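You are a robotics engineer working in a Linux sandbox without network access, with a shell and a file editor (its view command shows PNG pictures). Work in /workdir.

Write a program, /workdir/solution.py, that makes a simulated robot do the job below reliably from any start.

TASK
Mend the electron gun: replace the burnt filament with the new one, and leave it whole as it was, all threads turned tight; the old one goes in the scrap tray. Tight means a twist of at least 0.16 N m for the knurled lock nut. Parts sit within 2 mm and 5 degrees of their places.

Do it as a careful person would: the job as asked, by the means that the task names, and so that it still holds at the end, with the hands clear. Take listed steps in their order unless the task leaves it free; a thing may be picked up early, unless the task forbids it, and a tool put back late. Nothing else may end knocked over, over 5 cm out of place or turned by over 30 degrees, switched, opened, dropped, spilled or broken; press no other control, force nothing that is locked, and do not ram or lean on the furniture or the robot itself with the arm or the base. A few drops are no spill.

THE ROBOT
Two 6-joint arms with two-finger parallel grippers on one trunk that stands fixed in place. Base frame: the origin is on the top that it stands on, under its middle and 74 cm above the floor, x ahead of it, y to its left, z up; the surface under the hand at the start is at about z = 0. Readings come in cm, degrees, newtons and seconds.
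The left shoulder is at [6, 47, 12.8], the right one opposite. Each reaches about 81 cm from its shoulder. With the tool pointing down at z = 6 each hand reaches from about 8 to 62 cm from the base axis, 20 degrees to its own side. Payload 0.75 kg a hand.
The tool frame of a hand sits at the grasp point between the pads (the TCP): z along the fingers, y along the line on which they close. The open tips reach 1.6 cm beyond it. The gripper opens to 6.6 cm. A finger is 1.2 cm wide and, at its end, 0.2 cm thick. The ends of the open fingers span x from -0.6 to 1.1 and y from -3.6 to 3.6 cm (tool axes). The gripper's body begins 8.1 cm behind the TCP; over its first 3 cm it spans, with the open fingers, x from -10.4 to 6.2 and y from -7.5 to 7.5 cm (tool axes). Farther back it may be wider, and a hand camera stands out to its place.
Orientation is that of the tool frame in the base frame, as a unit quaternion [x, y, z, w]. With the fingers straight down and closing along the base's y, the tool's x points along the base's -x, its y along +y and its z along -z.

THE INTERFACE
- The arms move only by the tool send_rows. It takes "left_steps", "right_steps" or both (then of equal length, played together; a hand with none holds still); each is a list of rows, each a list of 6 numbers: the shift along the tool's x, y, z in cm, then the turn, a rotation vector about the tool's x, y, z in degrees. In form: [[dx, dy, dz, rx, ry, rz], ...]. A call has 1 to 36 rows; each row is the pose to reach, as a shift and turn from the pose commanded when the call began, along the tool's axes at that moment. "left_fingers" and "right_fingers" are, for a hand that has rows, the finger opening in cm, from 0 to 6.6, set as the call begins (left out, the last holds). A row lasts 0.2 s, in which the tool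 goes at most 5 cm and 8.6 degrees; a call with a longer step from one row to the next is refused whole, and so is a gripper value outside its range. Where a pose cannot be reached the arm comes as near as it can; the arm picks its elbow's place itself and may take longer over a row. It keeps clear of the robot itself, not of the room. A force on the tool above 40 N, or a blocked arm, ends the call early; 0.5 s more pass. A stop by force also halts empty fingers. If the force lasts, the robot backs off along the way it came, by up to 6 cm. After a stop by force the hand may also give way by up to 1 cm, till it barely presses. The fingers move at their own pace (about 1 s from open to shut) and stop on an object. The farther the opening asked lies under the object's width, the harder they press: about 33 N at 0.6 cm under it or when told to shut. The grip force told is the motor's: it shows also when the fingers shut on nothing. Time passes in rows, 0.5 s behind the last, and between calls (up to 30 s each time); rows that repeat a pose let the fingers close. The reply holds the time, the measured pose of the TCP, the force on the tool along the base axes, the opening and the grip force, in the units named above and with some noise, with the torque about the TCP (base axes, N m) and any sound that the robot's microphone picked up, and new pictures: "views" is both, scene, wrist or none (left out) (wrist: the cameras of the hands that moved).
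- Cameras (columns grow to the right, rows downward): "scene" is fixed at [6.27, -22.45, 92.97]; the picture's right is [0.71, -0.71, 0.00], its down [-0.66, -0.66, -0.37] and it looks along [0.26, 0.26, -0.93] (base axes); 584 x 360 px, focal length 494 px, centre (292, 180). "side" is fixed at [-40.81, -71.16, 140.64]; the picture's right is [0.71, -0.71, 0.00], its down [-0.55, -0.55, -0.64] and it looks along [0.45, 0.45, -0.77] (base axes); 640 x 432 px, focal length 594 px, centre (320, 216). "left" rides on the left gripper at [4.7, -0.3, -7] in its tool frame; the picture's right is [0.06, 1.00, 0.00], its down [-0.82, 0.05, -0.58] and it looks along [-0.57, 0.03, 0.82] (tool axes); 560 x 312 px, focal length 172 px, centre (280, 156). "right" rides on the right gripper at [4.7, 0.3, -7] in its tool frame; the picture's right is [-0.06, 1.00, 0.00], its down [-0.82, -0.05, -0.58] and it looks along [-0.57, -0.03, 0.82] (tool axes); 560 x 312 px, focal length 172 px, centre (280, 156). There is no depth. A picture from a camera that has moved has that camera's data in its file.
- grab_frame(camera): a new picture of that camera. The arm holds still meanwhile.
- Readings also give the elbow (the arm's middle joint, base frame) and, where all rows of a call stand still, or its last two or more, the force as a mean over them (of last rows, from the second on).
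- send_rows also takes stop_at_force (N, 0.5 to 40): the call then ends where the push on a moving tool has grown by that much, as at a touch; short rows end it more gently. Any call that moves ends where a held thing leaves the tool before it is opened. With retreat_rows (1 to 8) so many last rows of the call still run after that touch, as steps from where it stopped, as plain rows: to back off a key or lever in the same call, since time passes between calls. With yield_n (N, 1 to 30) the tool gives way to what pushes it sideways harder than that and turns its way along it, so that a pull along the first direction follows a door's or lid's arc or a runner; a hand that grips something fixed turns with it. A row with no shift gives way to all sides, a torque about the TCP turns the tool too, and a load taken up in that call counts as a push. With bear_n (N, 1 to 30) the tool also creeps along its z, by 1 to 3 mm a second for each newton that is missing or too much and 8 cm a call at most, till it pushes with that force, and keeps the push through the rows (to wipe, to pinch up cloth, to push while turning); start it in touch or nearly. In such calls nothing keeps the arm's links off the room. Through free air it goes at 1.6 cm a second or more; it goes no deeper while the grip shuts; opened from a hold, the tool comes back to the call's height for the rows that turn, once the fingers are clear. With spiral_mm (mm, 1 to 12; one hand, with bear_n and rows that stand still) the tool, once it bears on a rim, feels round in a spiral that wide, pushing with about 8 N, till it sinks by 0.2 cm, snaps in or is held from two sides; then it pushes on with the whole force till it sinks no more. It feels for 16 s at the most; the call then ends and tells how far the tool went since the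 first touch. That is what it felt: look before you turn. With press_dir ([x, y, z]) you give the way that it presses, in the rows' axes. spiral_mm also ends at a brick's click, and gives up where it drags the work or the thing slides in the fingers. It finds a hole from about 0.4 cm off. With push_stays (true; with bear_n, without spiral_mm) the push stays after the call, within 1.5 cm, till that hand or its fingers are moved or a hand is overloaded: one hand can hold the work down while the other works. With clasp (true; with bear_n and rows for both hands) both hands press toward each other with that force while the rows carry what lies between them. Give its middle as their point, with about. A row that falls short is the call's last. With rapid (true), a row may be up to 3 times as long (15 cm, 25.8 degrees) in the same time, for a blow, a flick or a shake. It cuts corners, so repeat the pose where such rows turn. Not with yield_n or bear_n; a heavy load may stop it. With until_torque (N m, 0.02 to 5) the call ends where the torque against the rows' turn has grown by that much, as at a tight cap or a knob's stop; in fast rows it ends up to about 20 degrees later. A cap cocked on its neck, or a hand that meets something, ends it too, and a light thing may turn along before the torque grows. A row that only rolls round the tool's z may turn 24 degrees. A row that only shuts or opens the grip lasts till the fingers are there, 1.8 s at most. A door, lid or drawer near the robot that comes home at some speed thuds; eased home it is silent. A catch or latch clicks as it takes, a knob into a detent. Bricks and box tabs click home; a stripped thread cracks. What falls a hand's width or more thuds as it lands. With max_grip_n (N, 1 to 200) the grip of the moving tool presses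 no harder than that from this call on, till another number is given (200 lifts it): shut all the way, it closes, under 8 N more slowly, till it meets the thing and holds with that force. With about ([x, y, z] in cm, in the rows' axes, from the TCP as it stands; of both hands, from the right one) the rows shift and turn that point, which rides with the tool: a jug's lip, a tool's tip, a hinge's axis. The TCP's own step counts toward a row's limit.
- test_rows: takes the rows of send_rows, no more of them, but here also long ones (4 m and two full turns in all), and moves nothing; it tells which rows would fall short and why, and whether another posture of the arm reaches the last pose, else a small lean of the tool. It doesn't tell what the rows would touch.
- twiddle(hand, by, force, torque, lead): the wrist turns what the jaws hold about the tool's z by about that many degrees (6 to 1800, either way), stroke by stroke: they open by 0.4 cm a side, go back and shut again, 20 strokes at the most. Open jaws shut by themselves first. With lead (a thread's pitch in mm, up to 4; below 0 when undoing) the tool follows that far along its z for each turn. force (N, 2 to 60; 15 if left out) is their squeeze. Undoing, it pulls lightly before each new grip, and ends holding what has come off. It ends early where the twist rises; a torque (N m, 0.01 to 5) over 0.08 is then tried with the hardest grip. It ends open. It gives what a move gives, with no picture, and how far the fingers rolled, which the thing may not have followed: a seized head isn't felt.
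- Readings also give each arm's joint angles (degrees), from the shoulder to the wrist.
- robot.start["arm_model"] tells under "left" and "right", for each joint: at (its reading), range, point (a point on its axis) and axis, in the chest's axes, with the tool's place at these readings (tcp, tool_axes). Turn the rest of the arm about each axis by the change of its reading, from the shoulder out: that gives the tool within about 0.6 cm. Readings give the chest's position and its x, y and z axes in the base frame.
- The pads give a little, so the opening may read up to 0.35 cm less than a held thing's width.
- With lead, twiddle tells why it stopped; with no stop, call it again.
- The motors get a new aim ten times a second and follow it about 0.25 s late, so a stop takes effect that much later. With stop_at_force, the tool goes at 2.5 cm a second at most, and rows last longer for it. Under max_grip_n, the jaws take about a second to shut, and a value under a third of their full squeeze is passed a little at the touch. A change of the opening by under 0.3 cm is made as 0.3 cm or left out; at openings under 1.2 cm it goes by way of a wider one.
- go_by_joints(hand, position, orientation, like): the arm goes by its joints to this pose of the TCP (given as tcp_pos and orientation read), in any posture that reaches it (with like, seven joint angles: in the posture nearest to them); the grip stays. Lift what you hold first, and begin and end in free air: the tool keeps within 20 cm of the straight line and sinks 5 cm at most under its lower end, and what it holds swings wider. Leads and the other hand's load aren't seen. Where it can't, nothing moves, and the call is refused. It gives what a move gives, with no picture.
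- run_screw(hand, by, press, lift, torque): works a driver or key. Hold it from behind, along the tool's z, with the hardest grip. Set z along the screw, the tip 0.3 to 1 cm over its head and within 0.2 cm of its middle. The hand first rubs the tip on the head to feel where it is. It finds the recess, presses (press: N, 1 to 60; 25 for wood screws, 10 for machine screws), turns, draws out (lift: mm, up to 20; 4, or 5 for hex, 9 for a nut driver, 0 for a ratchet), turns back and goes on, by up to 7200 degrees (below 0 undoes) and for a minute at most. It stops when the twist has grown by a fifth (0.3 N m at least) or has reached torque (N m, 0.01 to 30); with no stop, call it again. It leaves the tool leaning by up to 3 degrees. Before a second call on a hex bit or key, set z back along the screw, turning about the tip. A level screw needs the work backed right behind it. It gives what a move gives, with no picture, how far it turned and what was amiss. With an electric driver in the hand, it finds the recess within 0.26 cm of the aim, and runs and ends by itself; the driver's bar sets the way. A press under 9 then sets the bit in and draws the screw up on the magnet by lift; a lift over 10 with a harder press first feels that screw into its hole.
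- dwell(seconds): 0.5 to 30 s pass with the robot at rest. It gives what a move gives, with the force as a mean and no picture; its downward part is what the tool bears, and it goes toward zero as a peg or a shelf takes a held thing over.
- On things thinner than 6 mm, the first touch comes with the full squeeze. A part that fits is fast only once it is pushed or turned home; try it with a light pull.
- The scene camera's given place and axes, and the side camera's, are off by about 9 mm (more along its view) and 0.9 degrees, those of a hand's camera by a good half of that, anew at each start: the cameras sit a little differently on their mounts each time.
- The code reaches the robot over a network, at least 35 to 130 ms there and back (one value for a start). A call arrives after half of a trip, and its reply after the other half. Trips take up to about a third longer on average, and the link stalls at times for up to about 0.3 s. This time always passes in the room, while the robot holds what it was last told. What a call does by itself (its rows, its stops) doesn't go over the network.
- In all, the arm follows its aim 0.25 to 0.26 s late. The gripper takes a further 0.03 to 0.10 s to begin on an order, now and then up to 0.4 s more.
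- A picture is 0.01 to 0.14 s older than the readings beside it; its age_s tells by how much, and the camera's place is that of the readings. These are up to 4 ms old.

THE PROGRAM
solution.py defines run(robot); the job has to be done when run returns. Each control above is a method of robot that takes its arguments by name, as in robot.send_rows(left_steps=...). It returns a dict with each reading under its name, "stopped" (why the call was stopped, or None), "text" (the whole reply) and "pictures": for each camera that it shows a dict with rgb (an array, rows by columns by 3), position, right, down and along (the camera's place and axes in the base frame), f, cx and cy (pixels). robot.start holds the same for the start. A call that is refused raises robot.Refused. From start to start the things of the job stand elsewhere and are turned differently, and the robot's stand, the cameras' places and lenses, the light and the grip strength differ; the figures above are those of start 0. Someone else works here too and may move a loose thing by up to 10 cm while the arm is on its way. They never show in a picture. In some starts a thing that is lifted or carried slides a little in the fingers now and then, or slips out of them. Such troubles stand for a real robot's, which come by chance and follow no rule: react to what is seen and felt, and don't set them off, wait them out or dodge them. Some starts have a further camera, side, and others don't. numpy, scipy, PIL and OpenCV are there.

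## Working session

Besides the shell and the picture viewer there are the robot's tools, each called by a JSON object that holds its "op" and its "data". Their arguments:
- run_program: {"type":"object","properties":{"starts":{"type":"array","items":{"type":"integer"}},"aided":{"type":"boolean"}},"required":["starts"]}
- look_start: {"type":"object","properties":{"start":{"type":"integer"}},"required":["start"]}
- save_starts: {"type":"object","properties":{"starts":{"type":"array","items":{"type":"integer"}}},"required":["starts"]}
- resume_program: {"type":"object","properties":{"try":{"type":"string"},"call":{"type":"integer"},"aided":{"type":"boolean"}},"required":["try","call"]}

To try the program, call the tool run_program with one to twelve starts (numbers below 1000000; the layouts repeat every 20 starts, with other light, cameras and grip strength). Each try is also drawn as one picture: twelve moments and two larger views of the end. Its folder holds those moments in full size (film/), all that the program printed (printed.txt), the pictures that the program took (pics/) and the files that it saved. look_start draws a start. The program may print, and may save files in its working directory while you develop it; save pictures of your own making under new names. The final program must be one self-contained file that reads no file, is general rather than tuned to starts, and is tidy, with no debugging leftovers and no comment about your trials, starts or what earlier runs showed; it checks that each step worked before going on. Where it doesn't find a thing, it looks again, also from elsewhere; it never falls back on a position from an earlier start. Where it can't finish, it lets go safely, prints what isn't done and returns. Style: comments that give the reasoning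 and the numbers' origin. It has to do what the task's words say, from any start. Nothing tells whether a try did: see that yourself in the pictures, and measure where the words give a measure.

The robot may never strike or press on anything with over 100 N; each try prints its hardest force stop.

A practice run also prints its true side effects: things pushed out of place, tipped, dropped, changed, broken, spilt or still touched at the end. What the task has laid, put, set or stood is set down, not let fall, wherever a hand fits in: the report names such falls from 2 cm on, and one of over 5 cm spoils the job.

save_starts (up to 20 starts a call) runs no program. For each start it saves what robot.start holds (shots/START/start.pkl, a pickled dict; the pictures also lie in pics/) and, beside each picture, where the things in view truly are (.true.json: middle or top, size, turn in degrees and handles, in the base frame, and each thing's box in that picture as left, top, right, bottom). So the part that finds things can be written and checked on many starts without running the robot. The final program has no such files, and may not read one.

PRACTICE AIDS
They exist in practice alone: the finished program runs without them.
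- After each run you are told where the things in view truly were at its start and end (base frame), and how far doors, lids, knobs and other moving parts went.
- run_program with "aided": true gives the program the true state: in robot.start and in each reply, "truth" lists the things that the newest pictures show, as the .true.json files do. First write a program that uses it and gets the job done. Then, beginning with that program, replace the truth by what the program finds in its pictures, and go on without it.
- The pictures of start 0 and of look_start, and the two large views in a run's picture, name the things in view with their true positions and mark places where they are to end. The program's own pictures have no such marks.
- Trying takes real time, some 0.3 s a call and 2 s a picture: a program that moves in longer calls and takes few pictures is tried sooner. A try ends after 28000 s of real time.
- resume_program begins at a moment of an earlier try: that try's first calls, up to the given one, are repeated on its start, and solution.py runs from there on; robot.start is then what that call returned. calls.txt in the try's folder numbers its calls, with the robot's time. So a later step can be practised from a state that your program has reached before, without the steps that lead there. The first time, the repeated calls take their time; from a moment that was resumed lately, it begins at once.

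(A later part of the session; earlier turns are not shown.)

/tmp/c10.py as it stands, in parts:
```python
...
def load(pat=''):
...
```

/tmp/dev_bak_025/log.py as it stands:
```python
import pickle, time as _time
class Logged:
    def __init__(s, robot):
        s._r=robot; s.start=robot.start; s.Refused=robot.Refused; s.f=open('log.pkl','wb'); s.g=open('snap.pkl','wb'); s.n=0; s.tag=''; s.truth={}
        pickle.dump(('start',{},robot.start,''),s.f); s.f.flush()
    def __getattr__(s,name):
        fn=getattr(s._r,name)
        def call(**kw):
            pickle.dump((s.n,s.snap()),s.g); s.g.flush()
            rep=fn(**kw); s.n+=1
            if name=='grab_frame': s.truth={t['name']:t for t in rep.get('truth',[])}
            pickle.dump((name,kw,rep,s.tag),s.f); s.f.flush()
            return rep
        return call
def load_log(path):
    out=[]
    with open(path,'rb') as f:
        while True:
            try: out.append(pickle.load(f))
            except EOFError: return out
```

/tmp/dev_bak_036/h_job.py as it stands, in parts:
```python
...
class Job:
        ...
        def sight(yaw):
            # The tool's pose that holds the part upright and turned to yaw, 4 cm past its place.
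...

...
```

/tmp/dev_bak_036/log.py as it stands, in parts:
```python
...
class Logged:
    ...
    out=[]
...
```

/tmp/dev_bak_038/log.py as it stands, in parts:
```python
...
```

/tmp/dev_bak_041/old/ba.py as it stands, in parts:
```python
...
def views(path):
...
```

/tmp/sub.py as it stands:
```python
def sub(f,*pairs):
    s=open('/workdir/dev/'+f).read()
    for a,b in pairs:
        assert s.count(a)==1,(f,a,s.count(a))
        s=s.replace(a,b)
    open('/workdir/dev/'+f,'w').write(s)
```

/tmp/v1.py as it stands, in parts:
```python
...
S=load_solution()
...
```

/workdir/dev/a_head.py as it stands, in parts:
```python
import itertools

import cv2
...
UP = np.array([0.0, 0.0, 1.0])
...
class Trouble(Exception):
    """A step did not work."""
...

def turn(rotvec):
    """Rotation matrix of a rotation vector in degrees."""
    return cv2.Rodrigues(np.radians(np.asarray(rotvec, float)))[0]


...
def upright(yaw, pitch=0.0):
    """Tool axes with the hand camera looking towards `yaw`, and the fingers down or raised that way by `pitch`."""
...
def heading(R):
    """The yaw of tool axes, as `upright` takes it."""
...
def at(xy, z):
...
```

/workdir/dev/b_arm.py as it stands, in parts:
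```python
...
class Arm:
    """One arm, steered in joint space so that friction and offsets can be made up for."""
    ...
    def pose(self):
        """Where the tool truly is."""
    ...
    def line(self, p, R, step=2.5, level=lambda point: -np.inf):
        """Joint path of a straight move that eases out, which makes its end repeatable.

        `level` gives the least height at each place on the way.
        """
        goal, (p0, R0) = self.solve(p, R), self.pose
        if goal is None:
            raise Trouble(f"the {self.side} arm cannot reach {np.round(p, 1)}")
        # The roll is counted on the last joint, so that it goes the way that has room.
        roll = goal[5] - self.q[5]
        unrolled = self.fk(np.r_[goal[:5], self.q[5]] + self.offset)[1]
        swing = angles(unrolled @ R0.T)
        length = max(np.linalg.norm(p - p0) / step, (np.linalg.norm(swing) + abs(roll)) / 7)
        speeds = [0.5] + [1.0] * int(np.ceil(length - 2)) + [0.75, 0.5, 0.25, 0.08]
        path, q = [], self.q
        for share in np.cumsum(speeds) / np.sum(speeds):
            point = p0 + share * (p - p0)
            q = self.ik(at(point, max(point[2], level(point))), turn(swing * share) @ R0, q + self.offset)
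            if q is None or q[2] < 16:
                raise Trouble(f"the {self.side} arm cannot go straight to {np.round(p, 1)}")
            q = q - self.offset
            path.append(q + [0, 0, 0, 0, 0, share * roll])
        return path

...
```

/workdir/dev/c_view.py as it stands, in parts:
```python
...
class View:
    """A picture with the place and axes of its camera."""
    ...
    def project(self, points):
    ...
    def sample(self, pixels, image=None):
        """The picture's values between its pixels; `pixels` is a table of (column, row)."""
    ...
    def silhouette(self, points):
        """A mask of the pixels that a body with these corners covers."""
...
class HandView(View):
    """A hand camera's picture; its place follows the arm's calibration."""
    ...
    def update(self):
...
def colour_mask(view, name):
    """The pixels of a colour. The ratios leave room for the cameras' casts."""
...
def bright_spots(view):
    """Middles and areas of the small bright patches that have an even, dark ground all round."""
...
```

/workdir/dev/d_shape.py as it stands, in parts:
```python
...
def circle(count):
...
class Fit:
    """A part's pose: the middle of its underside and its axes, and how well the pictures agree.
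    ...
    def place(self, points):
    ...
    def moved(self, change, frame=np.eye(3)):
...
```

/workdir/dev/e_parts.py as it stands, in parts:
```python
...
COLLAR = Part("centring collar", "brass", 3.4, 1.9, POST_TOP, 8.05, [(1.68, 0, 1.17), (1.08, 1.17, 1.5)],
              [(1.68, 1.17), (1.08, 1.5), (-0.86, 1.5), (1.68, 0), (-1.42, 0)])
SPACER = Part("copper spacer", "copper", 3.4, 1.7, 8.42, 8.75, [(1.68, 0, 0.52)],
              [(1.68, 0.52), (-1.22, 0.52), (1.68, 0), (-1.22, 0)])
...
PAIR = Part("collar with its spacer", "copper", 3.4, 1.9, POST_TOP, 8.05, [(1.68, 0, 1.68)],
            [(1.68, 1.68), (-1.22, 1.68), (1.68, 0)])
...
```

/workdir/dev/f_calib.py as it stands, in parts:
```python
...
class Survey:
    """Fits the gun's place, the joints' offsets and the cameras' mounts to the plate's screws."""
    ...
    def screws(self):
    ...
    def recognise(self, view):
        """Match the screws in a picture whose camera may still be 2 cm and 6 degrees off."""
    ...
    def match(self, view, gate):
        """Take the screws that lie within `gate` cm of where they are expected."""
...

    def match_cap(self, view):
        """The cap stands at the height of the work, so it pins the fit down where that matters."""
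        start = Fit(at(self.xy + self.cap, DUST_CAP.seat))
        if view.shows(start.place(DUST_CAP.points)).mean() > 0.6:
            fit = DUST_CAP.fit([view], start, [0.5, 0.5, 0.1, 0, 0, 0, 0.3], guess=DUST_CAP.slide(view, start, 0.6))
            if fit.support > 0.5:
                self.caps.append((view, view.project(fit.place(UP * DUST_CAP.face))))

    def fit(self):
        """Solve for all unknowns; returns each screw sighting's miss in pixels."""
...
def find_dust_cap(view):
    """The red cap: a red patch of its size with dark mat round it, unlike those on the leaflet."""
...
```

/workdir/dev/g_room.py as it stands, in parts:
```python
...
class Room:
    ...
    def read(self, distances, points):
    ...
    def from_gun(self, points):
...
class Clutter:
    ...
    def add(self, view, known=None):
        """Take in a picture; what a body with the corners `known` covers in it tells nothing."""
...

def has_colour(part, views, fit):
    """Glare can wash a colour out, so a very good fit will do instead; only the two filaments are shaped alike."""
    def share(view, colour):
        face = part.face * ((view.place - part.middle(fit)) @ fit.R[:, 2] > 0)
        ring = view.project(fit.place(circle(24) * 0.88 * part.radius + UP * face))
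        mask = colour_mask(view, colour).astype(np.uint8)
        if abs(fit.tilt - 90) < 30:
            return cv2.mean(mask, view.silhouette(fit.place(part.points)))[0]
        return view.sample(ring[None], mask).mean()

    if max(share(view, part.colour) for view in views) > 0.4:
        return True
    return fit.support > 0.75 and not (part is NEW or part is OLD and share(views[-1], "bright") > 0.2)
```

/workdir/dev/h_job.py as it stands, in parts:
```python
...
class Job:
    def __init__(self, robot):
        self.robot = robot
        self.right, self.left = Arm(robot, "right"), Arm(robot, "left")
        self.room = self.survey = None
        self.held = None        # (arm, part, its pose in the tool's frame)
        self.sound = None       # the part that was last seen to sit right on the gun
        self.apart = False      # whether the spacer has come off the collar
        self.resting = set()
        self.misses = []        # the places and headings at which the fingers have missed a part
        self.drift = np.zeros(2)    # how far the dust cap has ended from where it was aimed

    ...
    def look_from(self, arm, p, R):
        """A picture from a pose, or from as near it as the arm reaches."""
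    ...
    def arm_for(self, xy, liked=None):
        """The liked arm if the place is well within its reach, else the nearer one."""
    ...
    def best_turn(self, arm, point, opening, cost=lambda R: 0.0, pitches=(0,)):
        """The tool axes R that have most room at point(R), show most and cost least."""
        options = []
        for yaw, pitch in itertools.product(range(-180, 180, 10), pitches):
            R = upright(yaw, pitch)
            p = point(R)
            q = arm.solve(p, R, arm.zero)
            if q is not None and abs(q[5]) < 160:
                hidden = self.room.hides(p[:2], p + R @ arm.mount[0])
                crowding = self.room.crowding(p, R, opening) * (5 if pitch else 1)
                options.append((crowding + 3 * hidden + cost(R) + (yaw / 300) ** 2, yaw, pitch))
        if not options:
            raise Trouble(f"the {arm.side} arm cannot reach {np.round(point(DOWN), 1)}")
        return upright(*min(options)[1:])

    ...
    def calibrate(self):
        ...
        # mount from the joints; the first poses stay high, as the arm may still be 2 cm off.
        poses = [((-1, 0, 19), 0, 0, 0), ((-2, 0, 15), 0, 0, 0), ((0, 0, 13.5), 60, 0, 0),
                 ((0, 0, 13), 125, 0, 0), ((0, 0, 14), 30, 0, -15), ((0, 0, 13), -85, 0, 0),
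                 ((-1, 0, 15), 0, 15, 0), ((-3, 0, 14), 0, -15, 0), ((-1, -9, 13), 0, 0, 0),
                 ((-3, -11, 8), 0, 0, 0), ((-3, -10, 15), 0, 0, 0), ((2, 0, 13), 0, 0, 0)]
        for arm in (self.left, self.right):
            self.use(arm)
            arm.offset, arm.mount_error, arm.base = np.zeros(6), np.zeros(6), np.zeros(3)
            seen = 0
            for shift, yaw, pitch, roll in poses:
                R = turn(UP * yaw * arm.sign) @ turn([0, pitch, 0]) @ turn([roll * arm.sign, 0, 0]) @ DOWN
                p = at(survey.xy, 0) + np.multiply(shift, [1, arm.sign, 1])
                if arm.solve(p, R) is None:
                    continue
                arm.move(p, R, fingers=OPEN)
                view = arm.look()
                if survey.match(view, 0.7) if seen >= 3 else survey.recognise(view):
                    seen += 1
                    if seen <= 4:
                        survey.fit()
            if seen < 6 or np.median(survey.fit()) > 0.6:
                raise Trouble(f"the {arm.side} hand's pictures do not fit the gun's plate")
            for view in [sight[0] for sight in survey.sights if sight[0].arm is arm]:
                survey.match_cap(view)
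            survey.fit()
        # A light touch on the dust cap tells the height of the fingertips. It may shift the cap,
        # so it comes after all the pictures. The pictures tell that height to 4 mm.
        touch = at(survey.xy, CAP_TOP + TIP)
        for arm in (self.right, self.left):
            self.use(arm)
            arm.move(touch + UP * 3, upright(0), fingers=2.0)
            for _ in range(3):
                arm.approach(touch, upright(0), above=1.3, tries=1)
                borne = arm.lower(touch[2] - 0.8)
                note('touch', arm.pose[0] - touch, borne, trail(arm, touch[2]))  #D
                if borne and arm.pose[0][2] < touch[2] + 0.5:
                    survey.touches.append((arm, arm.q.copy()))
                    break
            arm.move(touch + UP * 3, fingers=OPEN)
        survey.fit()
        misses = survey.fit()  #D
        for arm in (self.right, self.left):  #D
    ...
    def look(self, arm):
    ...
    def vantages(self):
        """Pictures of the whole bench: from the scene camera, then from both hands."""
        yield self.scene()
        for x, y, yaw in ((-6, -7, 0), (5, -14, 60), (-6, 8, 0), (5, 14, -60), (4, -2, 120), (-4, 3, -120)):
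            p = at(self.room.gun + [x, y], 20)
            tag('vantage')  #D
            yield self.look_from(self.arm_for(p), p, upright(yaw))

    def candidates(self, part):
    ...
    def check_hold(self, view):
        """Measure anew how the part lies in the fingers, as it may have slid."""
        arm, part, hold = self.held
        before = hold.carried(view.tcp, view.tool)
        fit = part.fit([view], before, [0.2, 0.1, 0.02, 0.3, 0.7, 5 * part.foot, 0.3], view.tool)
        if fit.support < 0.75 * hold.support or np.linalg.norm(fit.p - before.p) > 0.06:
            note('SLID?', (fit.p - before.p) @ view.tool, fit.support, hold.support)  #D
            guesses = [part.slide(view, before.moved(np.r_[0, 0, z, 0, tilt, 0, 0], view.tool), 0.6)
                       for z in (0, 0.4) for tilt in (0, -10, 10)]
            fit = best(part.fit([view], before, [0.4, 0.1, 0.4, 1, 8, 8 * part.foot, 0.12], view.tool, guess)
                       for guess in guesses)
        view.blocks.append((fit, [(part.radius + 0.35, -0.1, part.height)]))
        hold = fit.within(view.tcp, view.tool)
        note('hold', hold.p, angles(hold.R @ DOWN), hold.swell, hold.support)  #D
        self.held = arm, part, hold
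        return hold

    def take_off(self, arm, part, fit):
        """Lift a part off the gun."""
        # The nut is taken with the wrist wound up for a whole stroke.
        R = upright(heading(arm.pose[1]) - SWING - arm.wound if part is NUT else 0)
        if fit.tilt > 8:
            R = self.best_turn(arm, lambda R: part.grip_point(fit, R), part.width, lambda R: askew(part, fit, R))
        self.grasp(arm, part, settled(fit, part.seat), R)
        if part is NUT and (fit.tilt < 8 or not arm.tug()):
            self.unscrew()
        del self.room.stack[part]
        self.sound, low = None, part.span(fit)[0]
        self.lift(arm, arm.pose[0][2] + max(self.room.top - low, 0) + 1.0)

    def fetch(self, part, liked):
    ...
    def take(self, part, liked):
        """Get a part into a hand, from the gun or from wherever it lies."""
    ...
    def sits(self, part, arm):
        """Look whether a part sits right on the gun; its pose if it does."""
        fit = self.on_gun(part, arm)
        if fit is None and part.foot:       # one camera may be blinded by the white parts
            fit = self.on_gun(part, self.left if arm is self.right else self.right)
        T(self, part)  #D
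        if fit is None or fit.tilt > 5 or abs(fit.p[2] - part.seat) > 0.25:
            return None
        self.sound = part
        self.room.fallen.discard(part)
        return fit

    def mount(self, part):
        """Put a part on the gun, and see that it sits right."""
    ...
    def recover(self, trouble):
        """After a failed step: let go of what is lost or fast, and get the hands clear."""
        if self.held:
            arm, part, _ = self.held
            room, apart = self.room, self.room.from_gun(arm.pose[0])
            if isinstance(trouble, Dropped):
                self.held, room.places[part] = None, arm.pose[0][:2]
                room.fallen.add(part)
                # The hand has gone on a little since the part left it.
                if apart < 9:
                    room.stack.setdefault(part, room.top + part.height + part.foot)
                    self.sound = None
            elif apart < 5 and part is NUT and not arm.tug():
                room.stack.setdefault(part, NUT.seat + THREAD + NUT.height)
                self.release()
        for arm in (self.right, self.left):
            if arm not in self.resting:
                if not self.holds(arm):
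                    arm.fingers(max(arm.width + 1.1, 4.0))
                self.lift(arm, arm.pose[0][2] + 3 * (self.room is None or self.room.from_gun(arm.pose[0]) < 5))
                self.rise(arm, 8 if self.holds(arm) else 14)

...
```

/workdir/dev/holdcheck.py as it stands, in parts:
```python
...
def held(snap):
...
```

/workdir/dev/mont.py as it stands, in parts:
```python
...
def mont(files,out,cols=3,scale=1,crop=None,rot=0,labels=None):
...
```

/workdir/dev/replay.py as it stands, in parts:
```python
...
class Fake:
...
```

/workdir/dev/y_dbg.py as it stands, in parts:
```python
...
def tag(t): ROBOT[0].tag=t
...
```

View /tmp/m.png

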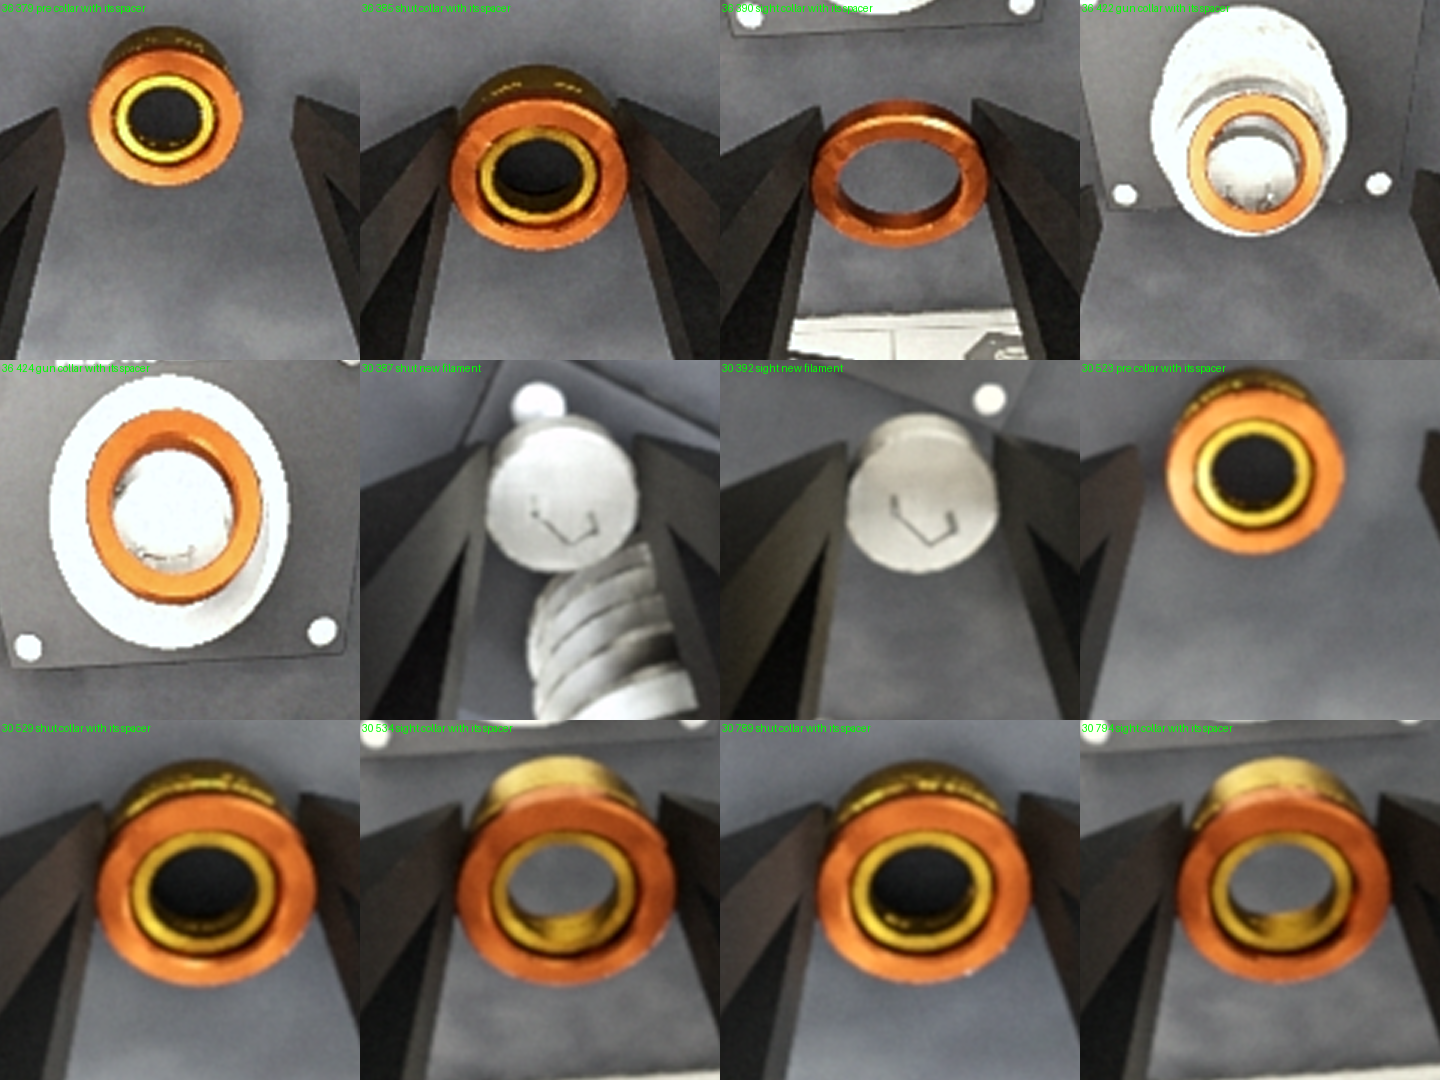

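```bash
cd /workdir; grep -h "calib right" runs/042_start*/notes.txt | cut -c1-220; head -30 runs/042_start30/notes.txt | cut -c1-200; for s in 1 13 17 20 22 26 29 30 31 32 34 36; do echo -n "$s: "; grep gripped runs/042_start$s/notes.txt | sed -E 's/.*in hand \[[^ ]+ ([^ ]+) .* ([^ ]+)$/\1\/\2/' | head -12 | tr '\n' ' '; echo; done
```

```text
90: calib right 22 16 0.13 0.45 [23.09 -0.65] [0.03 -0.02] -0.37 [0.15 0.15 -0.00 -1.64 0.34 -1.78] [0.02 0.35 0.15 -0.14 -0.24 -0.14] [-0.00 0.04 -0.09]
84: calib right 16 10 0.13 0.45 [22.22 -0.12] [0.02 0.00] 0.21 [-1.34 -0.18 0.12 5.35 1.55 0.55] [-0.11 0.08 0.07 -0.86 -0.11 0.02] [0.09 -0.15 -0.07]
89: calib right 22 16 0.13 0.97 [23.18 -0.60] [0.02 -0.01] -0.32 [0.49 0.07 -0.00 -2.67 0.35 -0.00] [0.17 0.33 0.48 0.02 -0.22 -0.04] [0.04 0.23 -0.08]
90: calib right 22 16 0.17 0.94 [22.35 -0.41] [0.05 0.02] 0.48 [0.74 0.20 -0.18 -0.83 0.80 0.84] [0.45 0.23 -0.27 0.17 -0.76 0.02] [-0.04 0.06 -0.06]
88: calib right 22 16 0.14 0.50 [18.09 -0.75] [-0.02 0.00] -0.35 [0.70 -0.06 0.11 -3.34 0.42 0.10] [-0.18 0.08 -0.23 0.24 0.33 -0.01] [-0.03 0.09 0.03]
90: calib right 22 16 0.14 1.71 [23.10 -0.68] [0.00 -0.02] -0.50 [0.38 0.13 -0.26 -2.55 0.86 -1.16] [0.09 -0.20 -0.02 -0.51 0.10 -0.04] [-0.02 0.08 -0.19]
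87: calib right 24 18 0.15 0.53 [22.79 -0.28] [-0.05 0.01] 0.36 [-0.20 -0.31 -0.32 1.75 0.34 -1.50] [0.19 0.20 0.02 -0.38 0.09 -0.11] [0.01 -0.02 -0.13]
141: calib right 16 10 0.13 1.48 [22.56 4.57] [-0.00 -0.03] 0.36 [1.57 0.12 -0.45 -3.79 0.07 0.49] [-0.42 -0.43 0.44 0.37 -0.07 0.08] [-0.10 -0.16 -0.30]
89: calib right 21 15 0.12 0.89 [23.09 -0.43] [0.02 0.03] -0.28 [-1.36 -0.12 -0.43 3.55 1.45 -2.77] [-0.23 -0.28 0.36 0.32 0.14 -0.11] [0.07 -0.13 -0.06]
89: calib right 19 13 0.15 3.25 [22.32 -0.51] [0.03 -0.04] -0.10 [-0.13 0.15 -0.15 0.08 2.28 -1.35] [-0.14 0.06 -0.13 -0.12 0.38 -0.09] [-0.02 -0.09 -0.19]
91: calib right 21 15 0.15 1.61 [22.74 -0.46] [0.04 0.03] 0.39 [-0.36 -0.16 0.20 2.69 -0.58 1.10] [0.11 -0.20 -0.10 0.53 0.03 0.09] [-0.03 -0.26 0.09]
82: calib right 21 15 0.13 1.36 [23.15 4.27] [-0.04 0.02] -0.50 [-1.71 -0.50 -0.75 3.50 2.53 -1.04] [1.00 -0.19 -0.71 0.08 0.39 -0.03] [0.02 -0.31 -0.27]
0: == measure the gun's place
51: HITCH the right hand's pictures do not fit the gun's plate
121: touch [0.31 -0.04 -0.14] True 1.30/0.02/-1.6 1.09/-0.03/-3.0 1.11/0.13/0.6 0.88/0.06/2.1 0.83/0.15/-1.6 0.84/0.31/2.9 0.49/0.11/1.0 0.37/0.15/0.1 0.16/0.08/-0.1 -0.09/-0.02/-2.1 -0.14/0.08/-1.5 -
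140: touch [-0.06 -0.22 -0.01] True 1.23/0.15/-0.2 1.08/0.15/0.6 1.09/0.31/0.1 0.73/0.11/-2.7 0.72/0.24/0.4 0.60/0.27/-0.1 0.50/0.32/-0.1 0.42/0.39/-0.1 0.26/0.38/0.0 0.02/0.29/0.4 0.00/0.42/0.8 0.00/
141: calib right 16 10 0.13 1.48 [22.56 4.57] [-0.00 -0.03] 0.36 [1.57 0.12 -0.45 -3.79 0.07 0.49] [-0.42 -0.43 0.44 0.37 -0.07 0.08] [-0.10 -0.16 -0.30]
141: calib left 16 10 0.13 1.48 [22.56 4.57] [-0.00 -0.03] 0.36 [-1.20 -0.32 -0.04 2.60 2.65 -5.26] [0.04 -0.12 0.59 -0.28 -0.33 0.22] [0.10 0.16 -0.03]
144: == take off the dust cap
146: park [16.56 -18.93] -0.00 0.00 0.98 0.00
150: on gun? dust cap [0.04 -0.29 -0.09] 1.54 -0.00 0.92 True [(0, 0.75), (0, 0.71), (2, 0.92)]
152: pre dust cap [-0.05 0.00 -0.01] -0.01 0.81 yaw -0 False
157: gripped dust cap miss [0.03 0.03 -0.06] w 4.60 in hand [0.02 0.06 1.82] [-0.11 -0.82 -0.22] -0.06 0.11
161: SLID? [0.02 0.28 0.01] 0.71 0.11
161: hold [0.05 0.39 1.81] [1.52 2.96 -0.23] -0.07 0.80
172: set dust cap 0.00 True [0.06 0.18 -0.08] 0.65/-0.15/0.9 0.57/-0.08/2.6 0.50/-0.01/1.7 0.36/0.01/3.1 0.16/-0.04/2.2 0.07/0.02/4.6 0.07/0.16/7.5 -0.02/0.23/10.6 -0.08/0.32/15.0
175: == take off the lock nut
178: park [25.56 -18.93] -0.00 0.00 1.00 0.00
182: on gun? lock nut [-0.05 -0.03 0.08] 0.00 0.15 0.81 True [(0, 0.81), (0, 0.79), (1, 0.82)]
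185: pre lock nut [0.47 -0.09 0.01] 0.15 0.71 yaw -67 False
192: gripped lock nut miss [-0.03 0.08 -0.06] w 5.20 in hand [-0.25 -0.03 1.64] [0.27 -0.86 -67.02] -0.62 0.21
199: unscrew 0 [0.45 -0.29 8.12] [0.02 -13.60 0.02 -13.60 0.02 -16.80]
203: regrip [0.02 -0.15 8.29] 5.20 [-2.05 -5.83 -0.60]
208: unscrew 1 [0.32 -0.33 8.31] [0.01 -9.70 0.02 -11.40 0.02 -11.20]
211: regrip [0.04 -0.17 8.35] 5.24 [-2.04 -6.83 0.09]
216: unscrew 2 [0.34 -0.32 8.41] [0.00 -0.40 0.00 -3.50 0.01 -6.80]
219: regrip [-0.01 -0.15 8.29] 5.20 [1.37 3.07 0.15]
224: unscrew 3 [0.42 -0.31 8.42] [0.02 -8.00 0.02 -5.40 0.03 -5.20]
227: regrip [-0.02 -0.05 8.50] 5.24 [0.73 1.17 1.31]
232: unscrew 4 [0.45 -0.30 8.47] [0.01 -6.40 0.02 -4.70 0.01 -8.90]
235: regrip [-0.04 -0.09 8.35] 5.28 [2.99 7.40 2.40]
237: unscrew 5 [0.46 -0.23 8.43] [0.31 -5.20]
1: 0.00/0.92 -0.02/0.78 0.01/0.68 0.02/0.73 -0.02/0.84 0.01/0.95 0.01/0.77 0.02/0.96 -0.01/0.93 -0.00/0.73 0.02/0.93 0.01/0.89 
13: 0.03/0.86 -0.01/0.77 0.02/0.80 -0.01/0.79 -0.02/0.84 0.02/0.95 0.02/0.72 0.02/0.85 0.00/0.96 -0.01/0.84 0.03/0.97 0.04/0.86 
17: -0.01/0.92 -0.02/0.75 -0.00/0.81 0.00/0.79 -0.01/0.82 -0.03/0.70 -0.01/0.83 0.01/0.91 -0.01/0.97 -0.02/0.79 0.00/0.99 -0.00/0.85 
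20: 0.01/0.85 -0.02/0.69 0.00/0.79 0.01/0.65 -0.02/0.78 -0.00/0.99 0.01/0.76 0.01/0.91 -0.02/0.95 -0.02/0.77 0.01/0.96 
22: 0.01/0.89 0.02/0.69 0.00/0.78 0.01/0.81 -0.00/0.94 -0.01/0.93 0.01/0.84 0.02/0.92 0.02/0.90 0.02/0.64 0.02/0.97 
26: 0.01/0.80 -0.00/0.64 0.02/0.70 0.04/0.72 -0.00/0.84 0.01/0.91 0.01/0.74 0.01/0.86 -0.01/0.94 0.00/0.72 0.02/0.92 
29: -0.00/0.86 -0.04/0.81 0.01/0.81 0.00/0.80 0.01/0.88 0.01/0.89 -0.01/0.81 0.00/0.84 -0.03/0.96 -0.02/0.72 0.01/0.99 
30: 0.06/0.11 -0.03/0.21 0.05/0.19 0.20/0.57 -0.07/0.89 0.02/0.17 -0.03/0.24 -0.05/0.26 -0.06/0.26 -0.03/0.27 -0.04/0.23 0.02/0.21 
31: -0.01/0.89 -0.03/0.73 -0.01/0.83 -0.01/0.87 -0.01/0.87 -0.01/0.90 -0.02/0.88 -0.01/0.84 -0.02/0.94 -0.00/0.78 -0.00/0.94 -0.01/0.92 
32: -0.01/0.89 -0.02/0.77 -0.00/0.78 -0.03/0.72 -0.01/0.88 -0.01/0.87 -0.01/0.75 0.00/0.80 -0.01/0.62 -0.01/0.69 -0.02/0.69 -0.00/0.93 
34: 0.01/0.89 0.00/0.75 0.02/0.82 0.01/0.80 -0.00/0.92 -0.04/0.70 0.01/0.88 0.01/0.92 -0.01/0.95 0.00/0.81 0.03/0.96 
36: -0.00/0.91 -0.03/0.82 -0.02/0.83 -0.02/0.75 -0.01/0.86 0.00/0.98 -0.02/0.88 -0.01/0.88 
```

```bash
cd /workdir; cat > /tmp/k1.py <<'E'
# cache calibration pictures of runs: k1.py RUN...
import sys,os; sys.path.insert(0,'/workdir/dev')
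from log import *
os.makedirs('/tmp/cal',exist_ok=True)
for run in sys.argv[1:]:
    n=int([l for l in open(f'/workdir/runs/{run}/notes.txt') if 'calib right' in l][0].split(':')[0]); out=[]
    with open(f'/workdir/runs/{run}/log.pkl','rb') as f:
        for k in range(n+1): out.append(pickle.load(f))
    pickle.dump(out,open(f'/tmp/cal/{run}.pkl','wb'))
E
python3 /tmp/k1.py $(ls runs | grep -E '^(042|038)_'); cat > /tmp/k2.py <<'E'
import sys; sys.path.insert(0,'/tmp')
from v1 import *
import cv2
run=sys.argv[1]; L=pickle.load(open(f'/tmp/cal/{run}.pkl','rb')); st=pickle.load(open(f'runs/{run}/state.pkl','rb'))
arms={s:S.Arm(Fake(L[0][2]),s) for s in('left','right')}
for s,(o,m,b) in st['arms'].items(): arms[s].offset,arms[s].mount_error,arms[s].base=o,m,b
sv=S.Survey(st['xy']); sv.yaw=st['yaw']; ims=[];lab=[]
for k,(n,kw,rep,t) in enumerate(L):
    for a in arms.values():
        if a.side+'_tcp_pos' in rep and a.side+'_joint angles' in rep: a.take(rep)
    if n=='grab_frame' and kw['camera']=='right' and k>int(sys.argv[2]):
        v=S.HandView(rep['pictures']['right'],arms['right']); im=np.clip(v.rgb,0,255).astype('u1').copy()
        for p in v.project(sv.screws()): cv2.circle(im,tuple(np.clip(p,-999,999).round().astype(int).tolist()),12,(0,128,255),1)
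        for p in S.bright_spots(v): cv2.circle(im,tuple(p[:2].round().astype(int).tolist()),2,(255,0,255),-1)
        for p in sv.candidates(v)[0]: cv2.circle(im,tuple(p[:2].round().astype(int).tolist()),2,(0,255,0),-1)
        ims.append(im[:,90:470]); lab.append(str(k))
mont(ims,'/tmp/m.png',cols=4,labels=lab)
E
timeout 100 python3 /tmp/k2.py 042_start30 51
```

```text
(no output)
```

View /tmp/m.png

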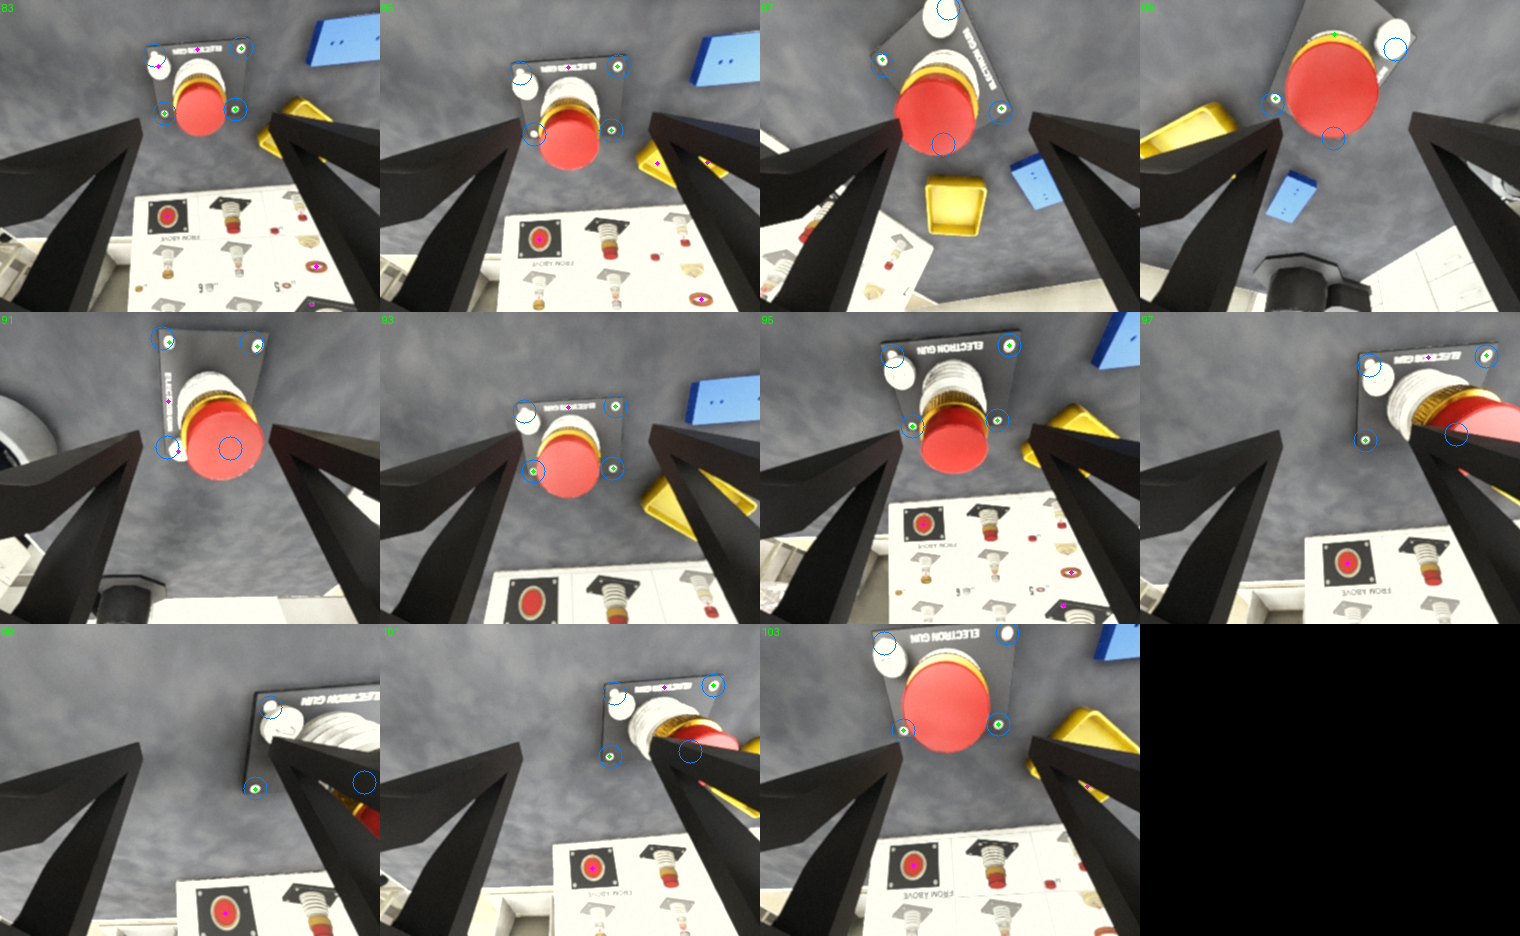

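```bash
cd /workdir; for s in 1 13 17 20 22 26 29 30 31 32 34; do echo -n "$s: "; awk '/== fit the dust/{f=1} f' runs/042_start$s/notes.txt | grep -A2 "lowered dust" -A4 | grep -E "on gun|  T " | sed -E 's/.*on gun\? dust cap (\[[^]]*\]).*/\1/; s/.*cap (\[[^]]*, 9.3\]).*/T\1;/' | tr '\n' ' '; echo; done; for s in 22 26 1 32; do echo "-- $s"; grep -E "tight" runs/042_start$s/notes.txt | cut -c1-420; done; grep -B14 -A12 "has to be seen" runs/042_start32/notes.txt | cut -c1-200
```

```text
1: [-0.07 -0.11 -0.02] T[22.9, -0.6, 9.3]; [-0.02 -0.01 0.04] T[23.0, -0.5, 9.3]; 
13: [-0.14 0.13 -0.01] T[22.8, -0.4, 9.3]; [-0.10 -0.04 -0.02] T[22.9, -0.6, 9.3]; 
17: [-0.17 -0.00 0.01] T[22.8, -0.5, 9.3]; [-0.02 0.19 0.00] T[23.0, -0.3, 9.3]; [-0.02 -0.15 -0.13] T[22.9, -0.7, 9.3]; [-0.02 -0.04 0.01] T[23.0, -0.5, 9.3]; 
20: [-0.06 0.06 -0.03] T[22.9, -0.5, 9.3]; 
22: [-0.10 0.07 -0.06] T[17.9, -0.4, 9.3]; 
26: [0.00 -0.06 -0.03] T[23.0, -0.6, 9.3]; 
29: [-0.05 0.02 0.04] T[23.0, -0.5, 9.3]; 
30: [-0.02 0.01 0.02] T[23.0, 4.5, 9.3]; 
31: [-0.10 0.10 0.04] T[22.9, -0.4, 9.3]; [0.00 -0.10 0.05] T[23.0, -0.6, 9.3]; 
32: [-0.16 -0.07 -0.04] T[22.8, -0.5, 9.3]; [0.14 0.12 -0.06] T[23.1, -0.3, 9.3]; [0.13 0.07 -0.01] T[23.1, -0.4, 9.3]; [0.05 -0.03 0.00] T[23.0, -0.5, 9.3]; 
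34: [0.03 0.01 0.07] T[23.0, -0.5, 9.3]; 
-- 22
558: not tight 0.12 59/-0.02 164/0.01 269/-0.01 329/0.01 433/0.00 538/-0.04 598/-0.02 703/-0.03 807/-0.05 868/0.00 972/0.03 1077/0.00 1138/0.00 1242/0.01 1270/0.05
602: tight 0.16 105/0.01 210/0.00 251/-0.58 251/-0.48 251/-0.04 251/0.16 252/0.38 252/0.63
-- 26
554: not tight 0.11 64/-0.03 168/0.00 274/0.00 333/0.02 437/0.05 543/-0.03 603/-0.02 707/0.00 812/-0.04 872/0.05 976/0.03 1082/-0.03 1141/0.03 1246/0.01 1270/0.02
637: tight 0.14 104/0.00 209/-0.03 248/-0.50 248/-0.23 248/0.09 248/0.27 249/0.51
-- 1
570: not tight 0.14 63/0.01 167/0.00 272/-0.02 333/0.00 437/-0.02 542/-0.03 602/-0.01 707/-0.01 812/-0.04 872/0.01 976/0.04 1081/-0.01 1142/-0.01 1247/0.01 1270/0.02
612: tight 0.14 104/0.00 181/-0.28 181/-0.02 182/0.01 182/0.01 183/0.23 183/0.51
-- 32
659: not tight 0.12 63/-0.01 167/0.03 272/-0.03 332/0.00 436/-0.01 541/-0.02 601/0.00 706/0.01 811/-0.01 870/0.02 975/0.02 1080/-0.02 1140/0.00 1245/0.01 1270/0.04
728: tight 0.15 104/0.00 188/-0.54 188/-0.39 188/0.05 188/0.26 188/0.54
478: examined lock nut [25.24 -23.93] [(0, 0.93, 248), 3] p [ 25.28 -23.95  -0.2 ] t0 y0 s0.93 e248
480: pre lock nut [-0.06 0.04 -0.03] 0.50 0.69 yaw -0 False
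486: gripped lock nut miss [0.02 0.04 0.05] w 5.22 in hand [0.06 -0.01 1.92] [0.18 1.06 -0.39] -0.58 0.62
490: SLID? [-0.08 0.00 0.02] 0.81 0.62
490: hold [-0.06 0.00 2.00] [-0.39 0.04 -0.39] -0.37 0.89
490: target [0.19 -0.10 -0.00] 89.90 0.74
518: lowered lock nut off [0.00 0.00] miss [-0.02 0.00] 6 True [0.03 -0.01 0.40] yaw -0
518:        2.75/0.09/1.5 2.63/0.12/0.9 2.26/-0.09/-0.7 2.25/0.05/1.2 2.22/0.16/1.8 2.00/0.09/0.4 1.81/0.05/-0.1 1.73/0.12/0.9 1.50/0.04/-1.7 1.45/0.14/-0.1 1.12/-0.04/-1.6 1.11/0.10/0.5 1.10/0.24/1.7
521: hold [-0.06 -0.00 2.00] [-0.31 0.05 -0.39] -0.22 0.92
521: target [0.17 -0.16 0.00] 89.90 0.60
547: lowered lock nut off [0.03 0.00] miss [-0.01 0.02] 5 True [0.02 0.07 0.38] yaw -0
547:        2.63/-0.11/0.1 2.55/-0.04/2.4 2.17/-0.26/0.1 2.16/-0.13/0.0 2.09/-0.05/1.0 1.75/-0.24/-1.8 1.73/-0.11/0.9 1.47/-0.22/-1.3 1.39/-0.15/1.5 1.13/-0.26/-2.3 1.12/-0.12/-0.4 1.10/0.01/1.5 0.84/
550: hold [-0.07 -0.01 2.00] [-0.27 0.10 -0.39] -0.19 0.92
550: target [0.11 -0.08 -0.00] 89.90 0.30
550: HITCH the grid cap has to be seen to first
555: hold [-0.09 0.00 2.01] [-0.14 -0.14 -0.39] -0.20 0.95
555: park [25.32 -24.01] -0.00 0 1.00 0.00
557: hold [-0.09 -0.00 2.01] [0.02 -0.12 -0.39] -0.23 0.95
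569: set lock nut 0.00 True [0.10 0.61 -0.21] 0.63/0.06/-0.3 0.56/0.15/0.6 0.39/0.12/-0.1 0.32/0.20/-0.2 0.03/0.06/0.3 -0.08/0.11/1.1 -0.14/0.20/0.9 -0.14/0.35/6.2 -0.20/0.43/7.2 -0.21/0.57/13.5
578: on gun? grid cap [0.25 -0.14 -0.04] 0.00 0.04 0.84 True [(0, 0.84), (0, 0.46), (1, 0.86)]
578:   T filament [23.0, -0.5, 7.9] y90.0 t0; collar [23.1, -0.5, 8.0] y-88.0 t0; spacer [23.1, -0.6, 8.7] y-87.0 t0; cap [23.2, -0.6, 8.5] y-88.0 t0;
585: examined lock nut [25.40 -23.40] [(0, 0.94, 252), 3] p [ 25.44 -23.4   -0.21] t0 y0 s0.94 e251
587: pre lock nut [-0.06 0.03 -0.03] 0.46 0.67 yaw -0 False
593: gripped lock nut miss [0.01 0.10 0.10] w 5.20 in hand [0.12 -0.01 2.02] [0.20 1.23 -0.30] -0.20 0.69
598: hold [0.09 -0.01 2.06] [0.08 0.71 -0.30] -0.26 0.81
598: target [0.09 -0.11 0.00] 89.90 0.39
627: lowered lock nut off [0.00 0.00] miss [0.00 -0.01] 4 True [0.03 -0.01 -0.00] yaw -0
```

```bash
cd /workdir; cat > /tmp/p1.py <<'E'
import sys,re; sys.path.insert(0,'/tmp')
from sub import sub
sub('a_head.py',('''def turn(rotvec):''','''class Unreachable(Trouble):
    """The arm cannot get to a pose; nothing has moved."""


def turn(rotvec):'''))
s=open('/workdir/dev/b_arm.py').read()
s=s.replace('raise Trouble(f"the {self.side} arm cannot','raise Unreachable(f"the {self.side} arm cannot'); open('/workdir/dev/b_arm.py','w').write(s)
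sub('f_calib.py',
('''    def match_cap(self''','''    def own(self, arm):
        return [view for view, _, _ in self.sights if view.arm is arm]

    def use(self, views):
        """Take in those of an arm's pictures that can be matched by now.

        One with less than three screws in view has to wait till others have shown where they are.
        """
        for view in views:
            own = self.own(view.arm)
            if view not in own:
                view.update()
                if self.match(view, 0.7) if len(own) >= 2 else self.recognise(view):
                    self.fit()

    def sound(self, arm):
        """Whether the fit is good, and has the turned pictures that tell the camera's mount."""
        turns = [view.q[5] for view in self.own(arm)]
        return len(turns) >= 6 and np.ptp(turns) > 100 and np.median(self.fit()) < 0.6

    def match_cap(self'''))
sub('h_job.py',
('''            seen = 0
''','''            views = []
'''),
('''                view = arm.look()
                if survey.match(view, 0.7) if seen >= 3 else survey.recognise(view):
                    seen += 1
                    if seen <= 4:
                        survey.fit()
            if seen < 6 or np.median(survey.fit()) > 0.6:
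                raise Trouble(f"the {arm.side} hand's pictures do not fit the gun's plate")
            for view in [sight[0] for sight in survey.sights if sight[0].arm is arm]:
''','''                views.append(arm.look())
                survey.use(views[::-1])
            if not survey.sound(arm):
                raise Trouble(f"the {arm.side} hand's pictures do not fit the gun's plate")
            for view in survey.own(arm):
'''),
('''        for x, y, yaw in ((-6, -7, 0), (5, -14, 60), (-6, 8, 0), (5, 14, -60), (4, -2, 120), (-4, 3, -120)):
            p = at(self.room.gun + [x, y], 20)
            tag('vantage')  #D
            yield self.look_from(self.arm_for(p), p, upright(yaw))
''','''        for arm in (self.right, self.left):
            for x, y, yaw in ((-6, -7, 0), (5, -14, 60), (2, -4, 120)):
                tag('vantage')  #D
                with contextlib.suppress(Unreachable):
                    yield self.look_from(arm, at(self.room.gun + [x, y * arm.sign], 20), upright(yaw * arm.sign))
'''),
('''            raise Trouble(f"the {arm.side} arm cannot reach {np.round(point''','''            raise Unreachable(f"the {arm.side} arm cannot reach {np.round(point'''),
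('''        self.held = arm, part, hold
        return hold
''','''        self.held = arm, part, hold
        if part is PAIR and cover(PAIR, view, fit, COLLAR.colour) < 0.05:      # the collar makes up a fifth or more
            self.held, self.apart = (arm, SPACER, hold.moved(np.r_[hold.R[:, 2] * COLLAR.face, [0] * 4])), True
            self.held[2].support = hold.support
            self.lose(COLLAR, arm.pose[0][:2], over_gun=True)
            raise Trouble("the collar has fallen out from under its spacer")
        return hold

    def lose(self, part, xy, over_gun):
        """Note that a part has fallen near xy; if that may be over the gun, all that is on it is in doubt."""
        self.room.places[part] = xy
        self.room.fallen.add(part)
        if over_gun:
            self.room.stack.setdefault(part, self.room.top + part.height + part.foot)
            self.sound = None
'''),
('''                self.held, room.places[part] = None, arm.pose[0][:2]
                room.fallen.add(part)
                # The hand has gone on a little since the part left it.
                if apart < 9:
                    room.stack.setdefault(part, room.top + part.height + part.foot)
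                    self.sound = None
''','''                self.held = None
                self.lose(part, arm.pose[0][:2], over_gun=apart < 9)    # the hand has gone on a little since
'''),
('''        if fit is None or fit.tilt > 5 or abs(fit.p[2] - part.seat) > 0.25:
''','''        if fit is None or fit.tilt > 5 or abs(fit.p[2] - part.seat) > 0.25 or self.room.from_gun(fit.p) > 0.4:
'''),
('''hold.moved(np.r_[hold.R[:, 2] * COLLAR.face, [0] * 4])), True
            self.held[2].support = hold.support
''','''Fit(hold.place(UP * COLLAR.face), hold.R, hold.swell, hold.support))
            self.apart = True
'''),
('self.held, self.apart = (arm, SPACER, Fit','self.held = (arm, SPACER, Fit'))
sub('a_head.py',('import itertools\n','import contextlib\nimport itertools\n'))
sub('g_room.py',
('''        mask = colour_mask(view, colour).astype(np.uint8)
        if abs(fit.tilt - 90) < 30:
            return cv2.mean(mask, view.silhouette(fit.place(part.points)))[0]
        return view.sample(ring[None], mask).mean()
''','''        if abs(fit.tilt - 90) < 30:
            return cover(part, view, fit, colour)
        return view.sample(ring[None], colour_mask(view, colour).astype(np.uint8)).mean()
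'''),
('''def has_colour(''','''def cover(part, view, fit, colour):
    """The share of a part's silhouette that has a colour."""
    return cv2.mean(colour_mask(view, colour).astype(np.uint8), view.silhouette(fit.place(part.points)))[0]


def has_colour('''))
E
python3 /tmp/p1.py; dev/mk.sh
cat > /tmp/k3.py <<'E'
# replay calibration offline
import os; os.environ['OMP_NUM_THREADS']=os.environ['OPENBLAS_NUM_THREADS']='1'
import sys,time; sys.path.insert(0,'/tmp')
from v1 import *
for run in sys.argv[1:]:
    t0=time.time(); L=pickle.load(open(f'/tmp/cal/{run}.pkl','rb')); st=pickle.load(open(f'runs/{run}/state.pkl','rb'))
    arms={s:S.Arm(Fake(L[0][2]),s) for s in('left','right')}; sv=None; views={'left':[],'right':[]}; ok=[]
    def fin(side):
        ok.append((len(sv.own(arms[side])),len(views[side]),sv.sound(arms[side])))
        for v in sv.own(arms[side]): sv.match_cap(v)
        sv.fit()
    for k,(n,kw,rep,t) in enumerate(L):
        for a in arms.values():
            if a.side+'_tcp_pos' in rep and a.side+'_joint angles' in rep: a.take(rep)
        if n=='grab_frame' and kw['camera']=='scene':
            if sv is not None: break
            sv=S.Survey(S.find_dust_cap(S.View(rep['pictures']['scene'])))
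        elif n=='grab_frame':
            c=kw['camera']
            if c=='right' and not views[c]: fin('left')
            views[c].append(S.HandView(rep['pictures'][c],arms[c])); sv.use(views[c][::-1])
    fin('right')
    print(run,ok,'R',arms['right'].mount_error[:3],st['arms']['right'][1][:3],'L',arms['left'].mount_error[:3],st['arms']['left'][1][:3],'%.0fs'%(time.time()-t0),flush=True)
E
timeout 550 python3 /tmp/k3.py 042_start30 042_start13 042_start32 042_start36 042_start1 042_start26
```

```text
042_start30 [(12, 12, np.True_), (8, 11, np.False_)] R [-0.45 -0.37  0.47] [-0.42 -0.43  0.44] L [ 0.02 -0.05  0.54] [ 0.04 -0.12  0.59] 7s
042_start13 [(12, 12, np.True_), (12, 12, np.True_)] R [-0.16  0.08  0.05] [-0.11  0.08  0.07] L [-0.36  0.75  0.86] [-0.34  0.73  0.92] 9s
042_start32 [(12, 12, np.True_), (12, 12, np.True_)] R [-0.15  0.07 -0.14] [-0.14  0.06 -0.13] L [ 0.58 -0.17 -0.29] [ 0.57 -0.2  -0.34] 9s
042_start36 [(12, 12, np.True_), (11, 11, np.True_)] R [ 1.01 -0.18 -0.64] [ 1.   -0.19 -0.71] L [-0.67  0.22  0.36] [-0.65  0.22  0.38] 9s
042_start1 [(12, 12, np.True_), (12, 12, np.True_)] R [0.02 0.35 0.16] [0.02 0.35 0.15] L [-1.06  0.08  0.16] [-1.03  0.06  0.21] 9s
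042_start26 [(12, 12, np.True_), (12, 12, np.True_)] R [ 0.08 -0.2  -0.05] [ 0.09 -0.2  -0.02] L [ 0.35 -0.18 -0.02] [ 0.35 -0.2   0.  ] 8s
```

```bash
cd /workdir; cat >> /tmp/k3.py <<'E'
    if os.environ.get('V'):
        own=sv.own(arms['right']); print(arms['right'].offset,arms['right'].mount_error,arms['right'].base)
        for v in views['right']:
            v.update(); px,pts=sv.candidates(v)
            print(round(S.heading(v.tool)),v in own,np.linalg.norm(sv.screws()[:,None,:2]-pts,axis=2).min(1) if len(pts) else None)
E
V=1 timeout 550 python3 /tmp/k3.py 042_start30
```

```text
042_start30 [(12, 12, np.True_), (8, 11, np.False_)] R [-0.45 -0.37  0.47] [-0.42 -0.43  0.44] L [ 0.02 -0.05  0.54] [ 0.04 -0.12  0.59] 8s
[ 1.44  0.04 -0.27 -3.73  0.06  0.48] [-0.45 -0.37  0.47  0.26 -0.07  0.07] [-0.1  -0.18 -0.26]
0 True [7.59 0.01 0.02 0.02]
0 True [10.41  0.02  0.01 10.4 ]
61 False [7.22 0.55 8.   0.55]
125 False [5.35 7.42 0.94 3.11]
-84 False [10.1   0.68  0.71 10.1 ]
0 True [7.6  0.   0.02 0.01]
0 True [10.4   0.01  0.03 10.42]
0 True [7.6  0.01 7.59 0.  ]
-1 True [7.6  8.63 3.77 0.  ]
0 True [7.61 0.02 7.58 0.02]
0 True [7.59 0.01 0.01 0.01]
```

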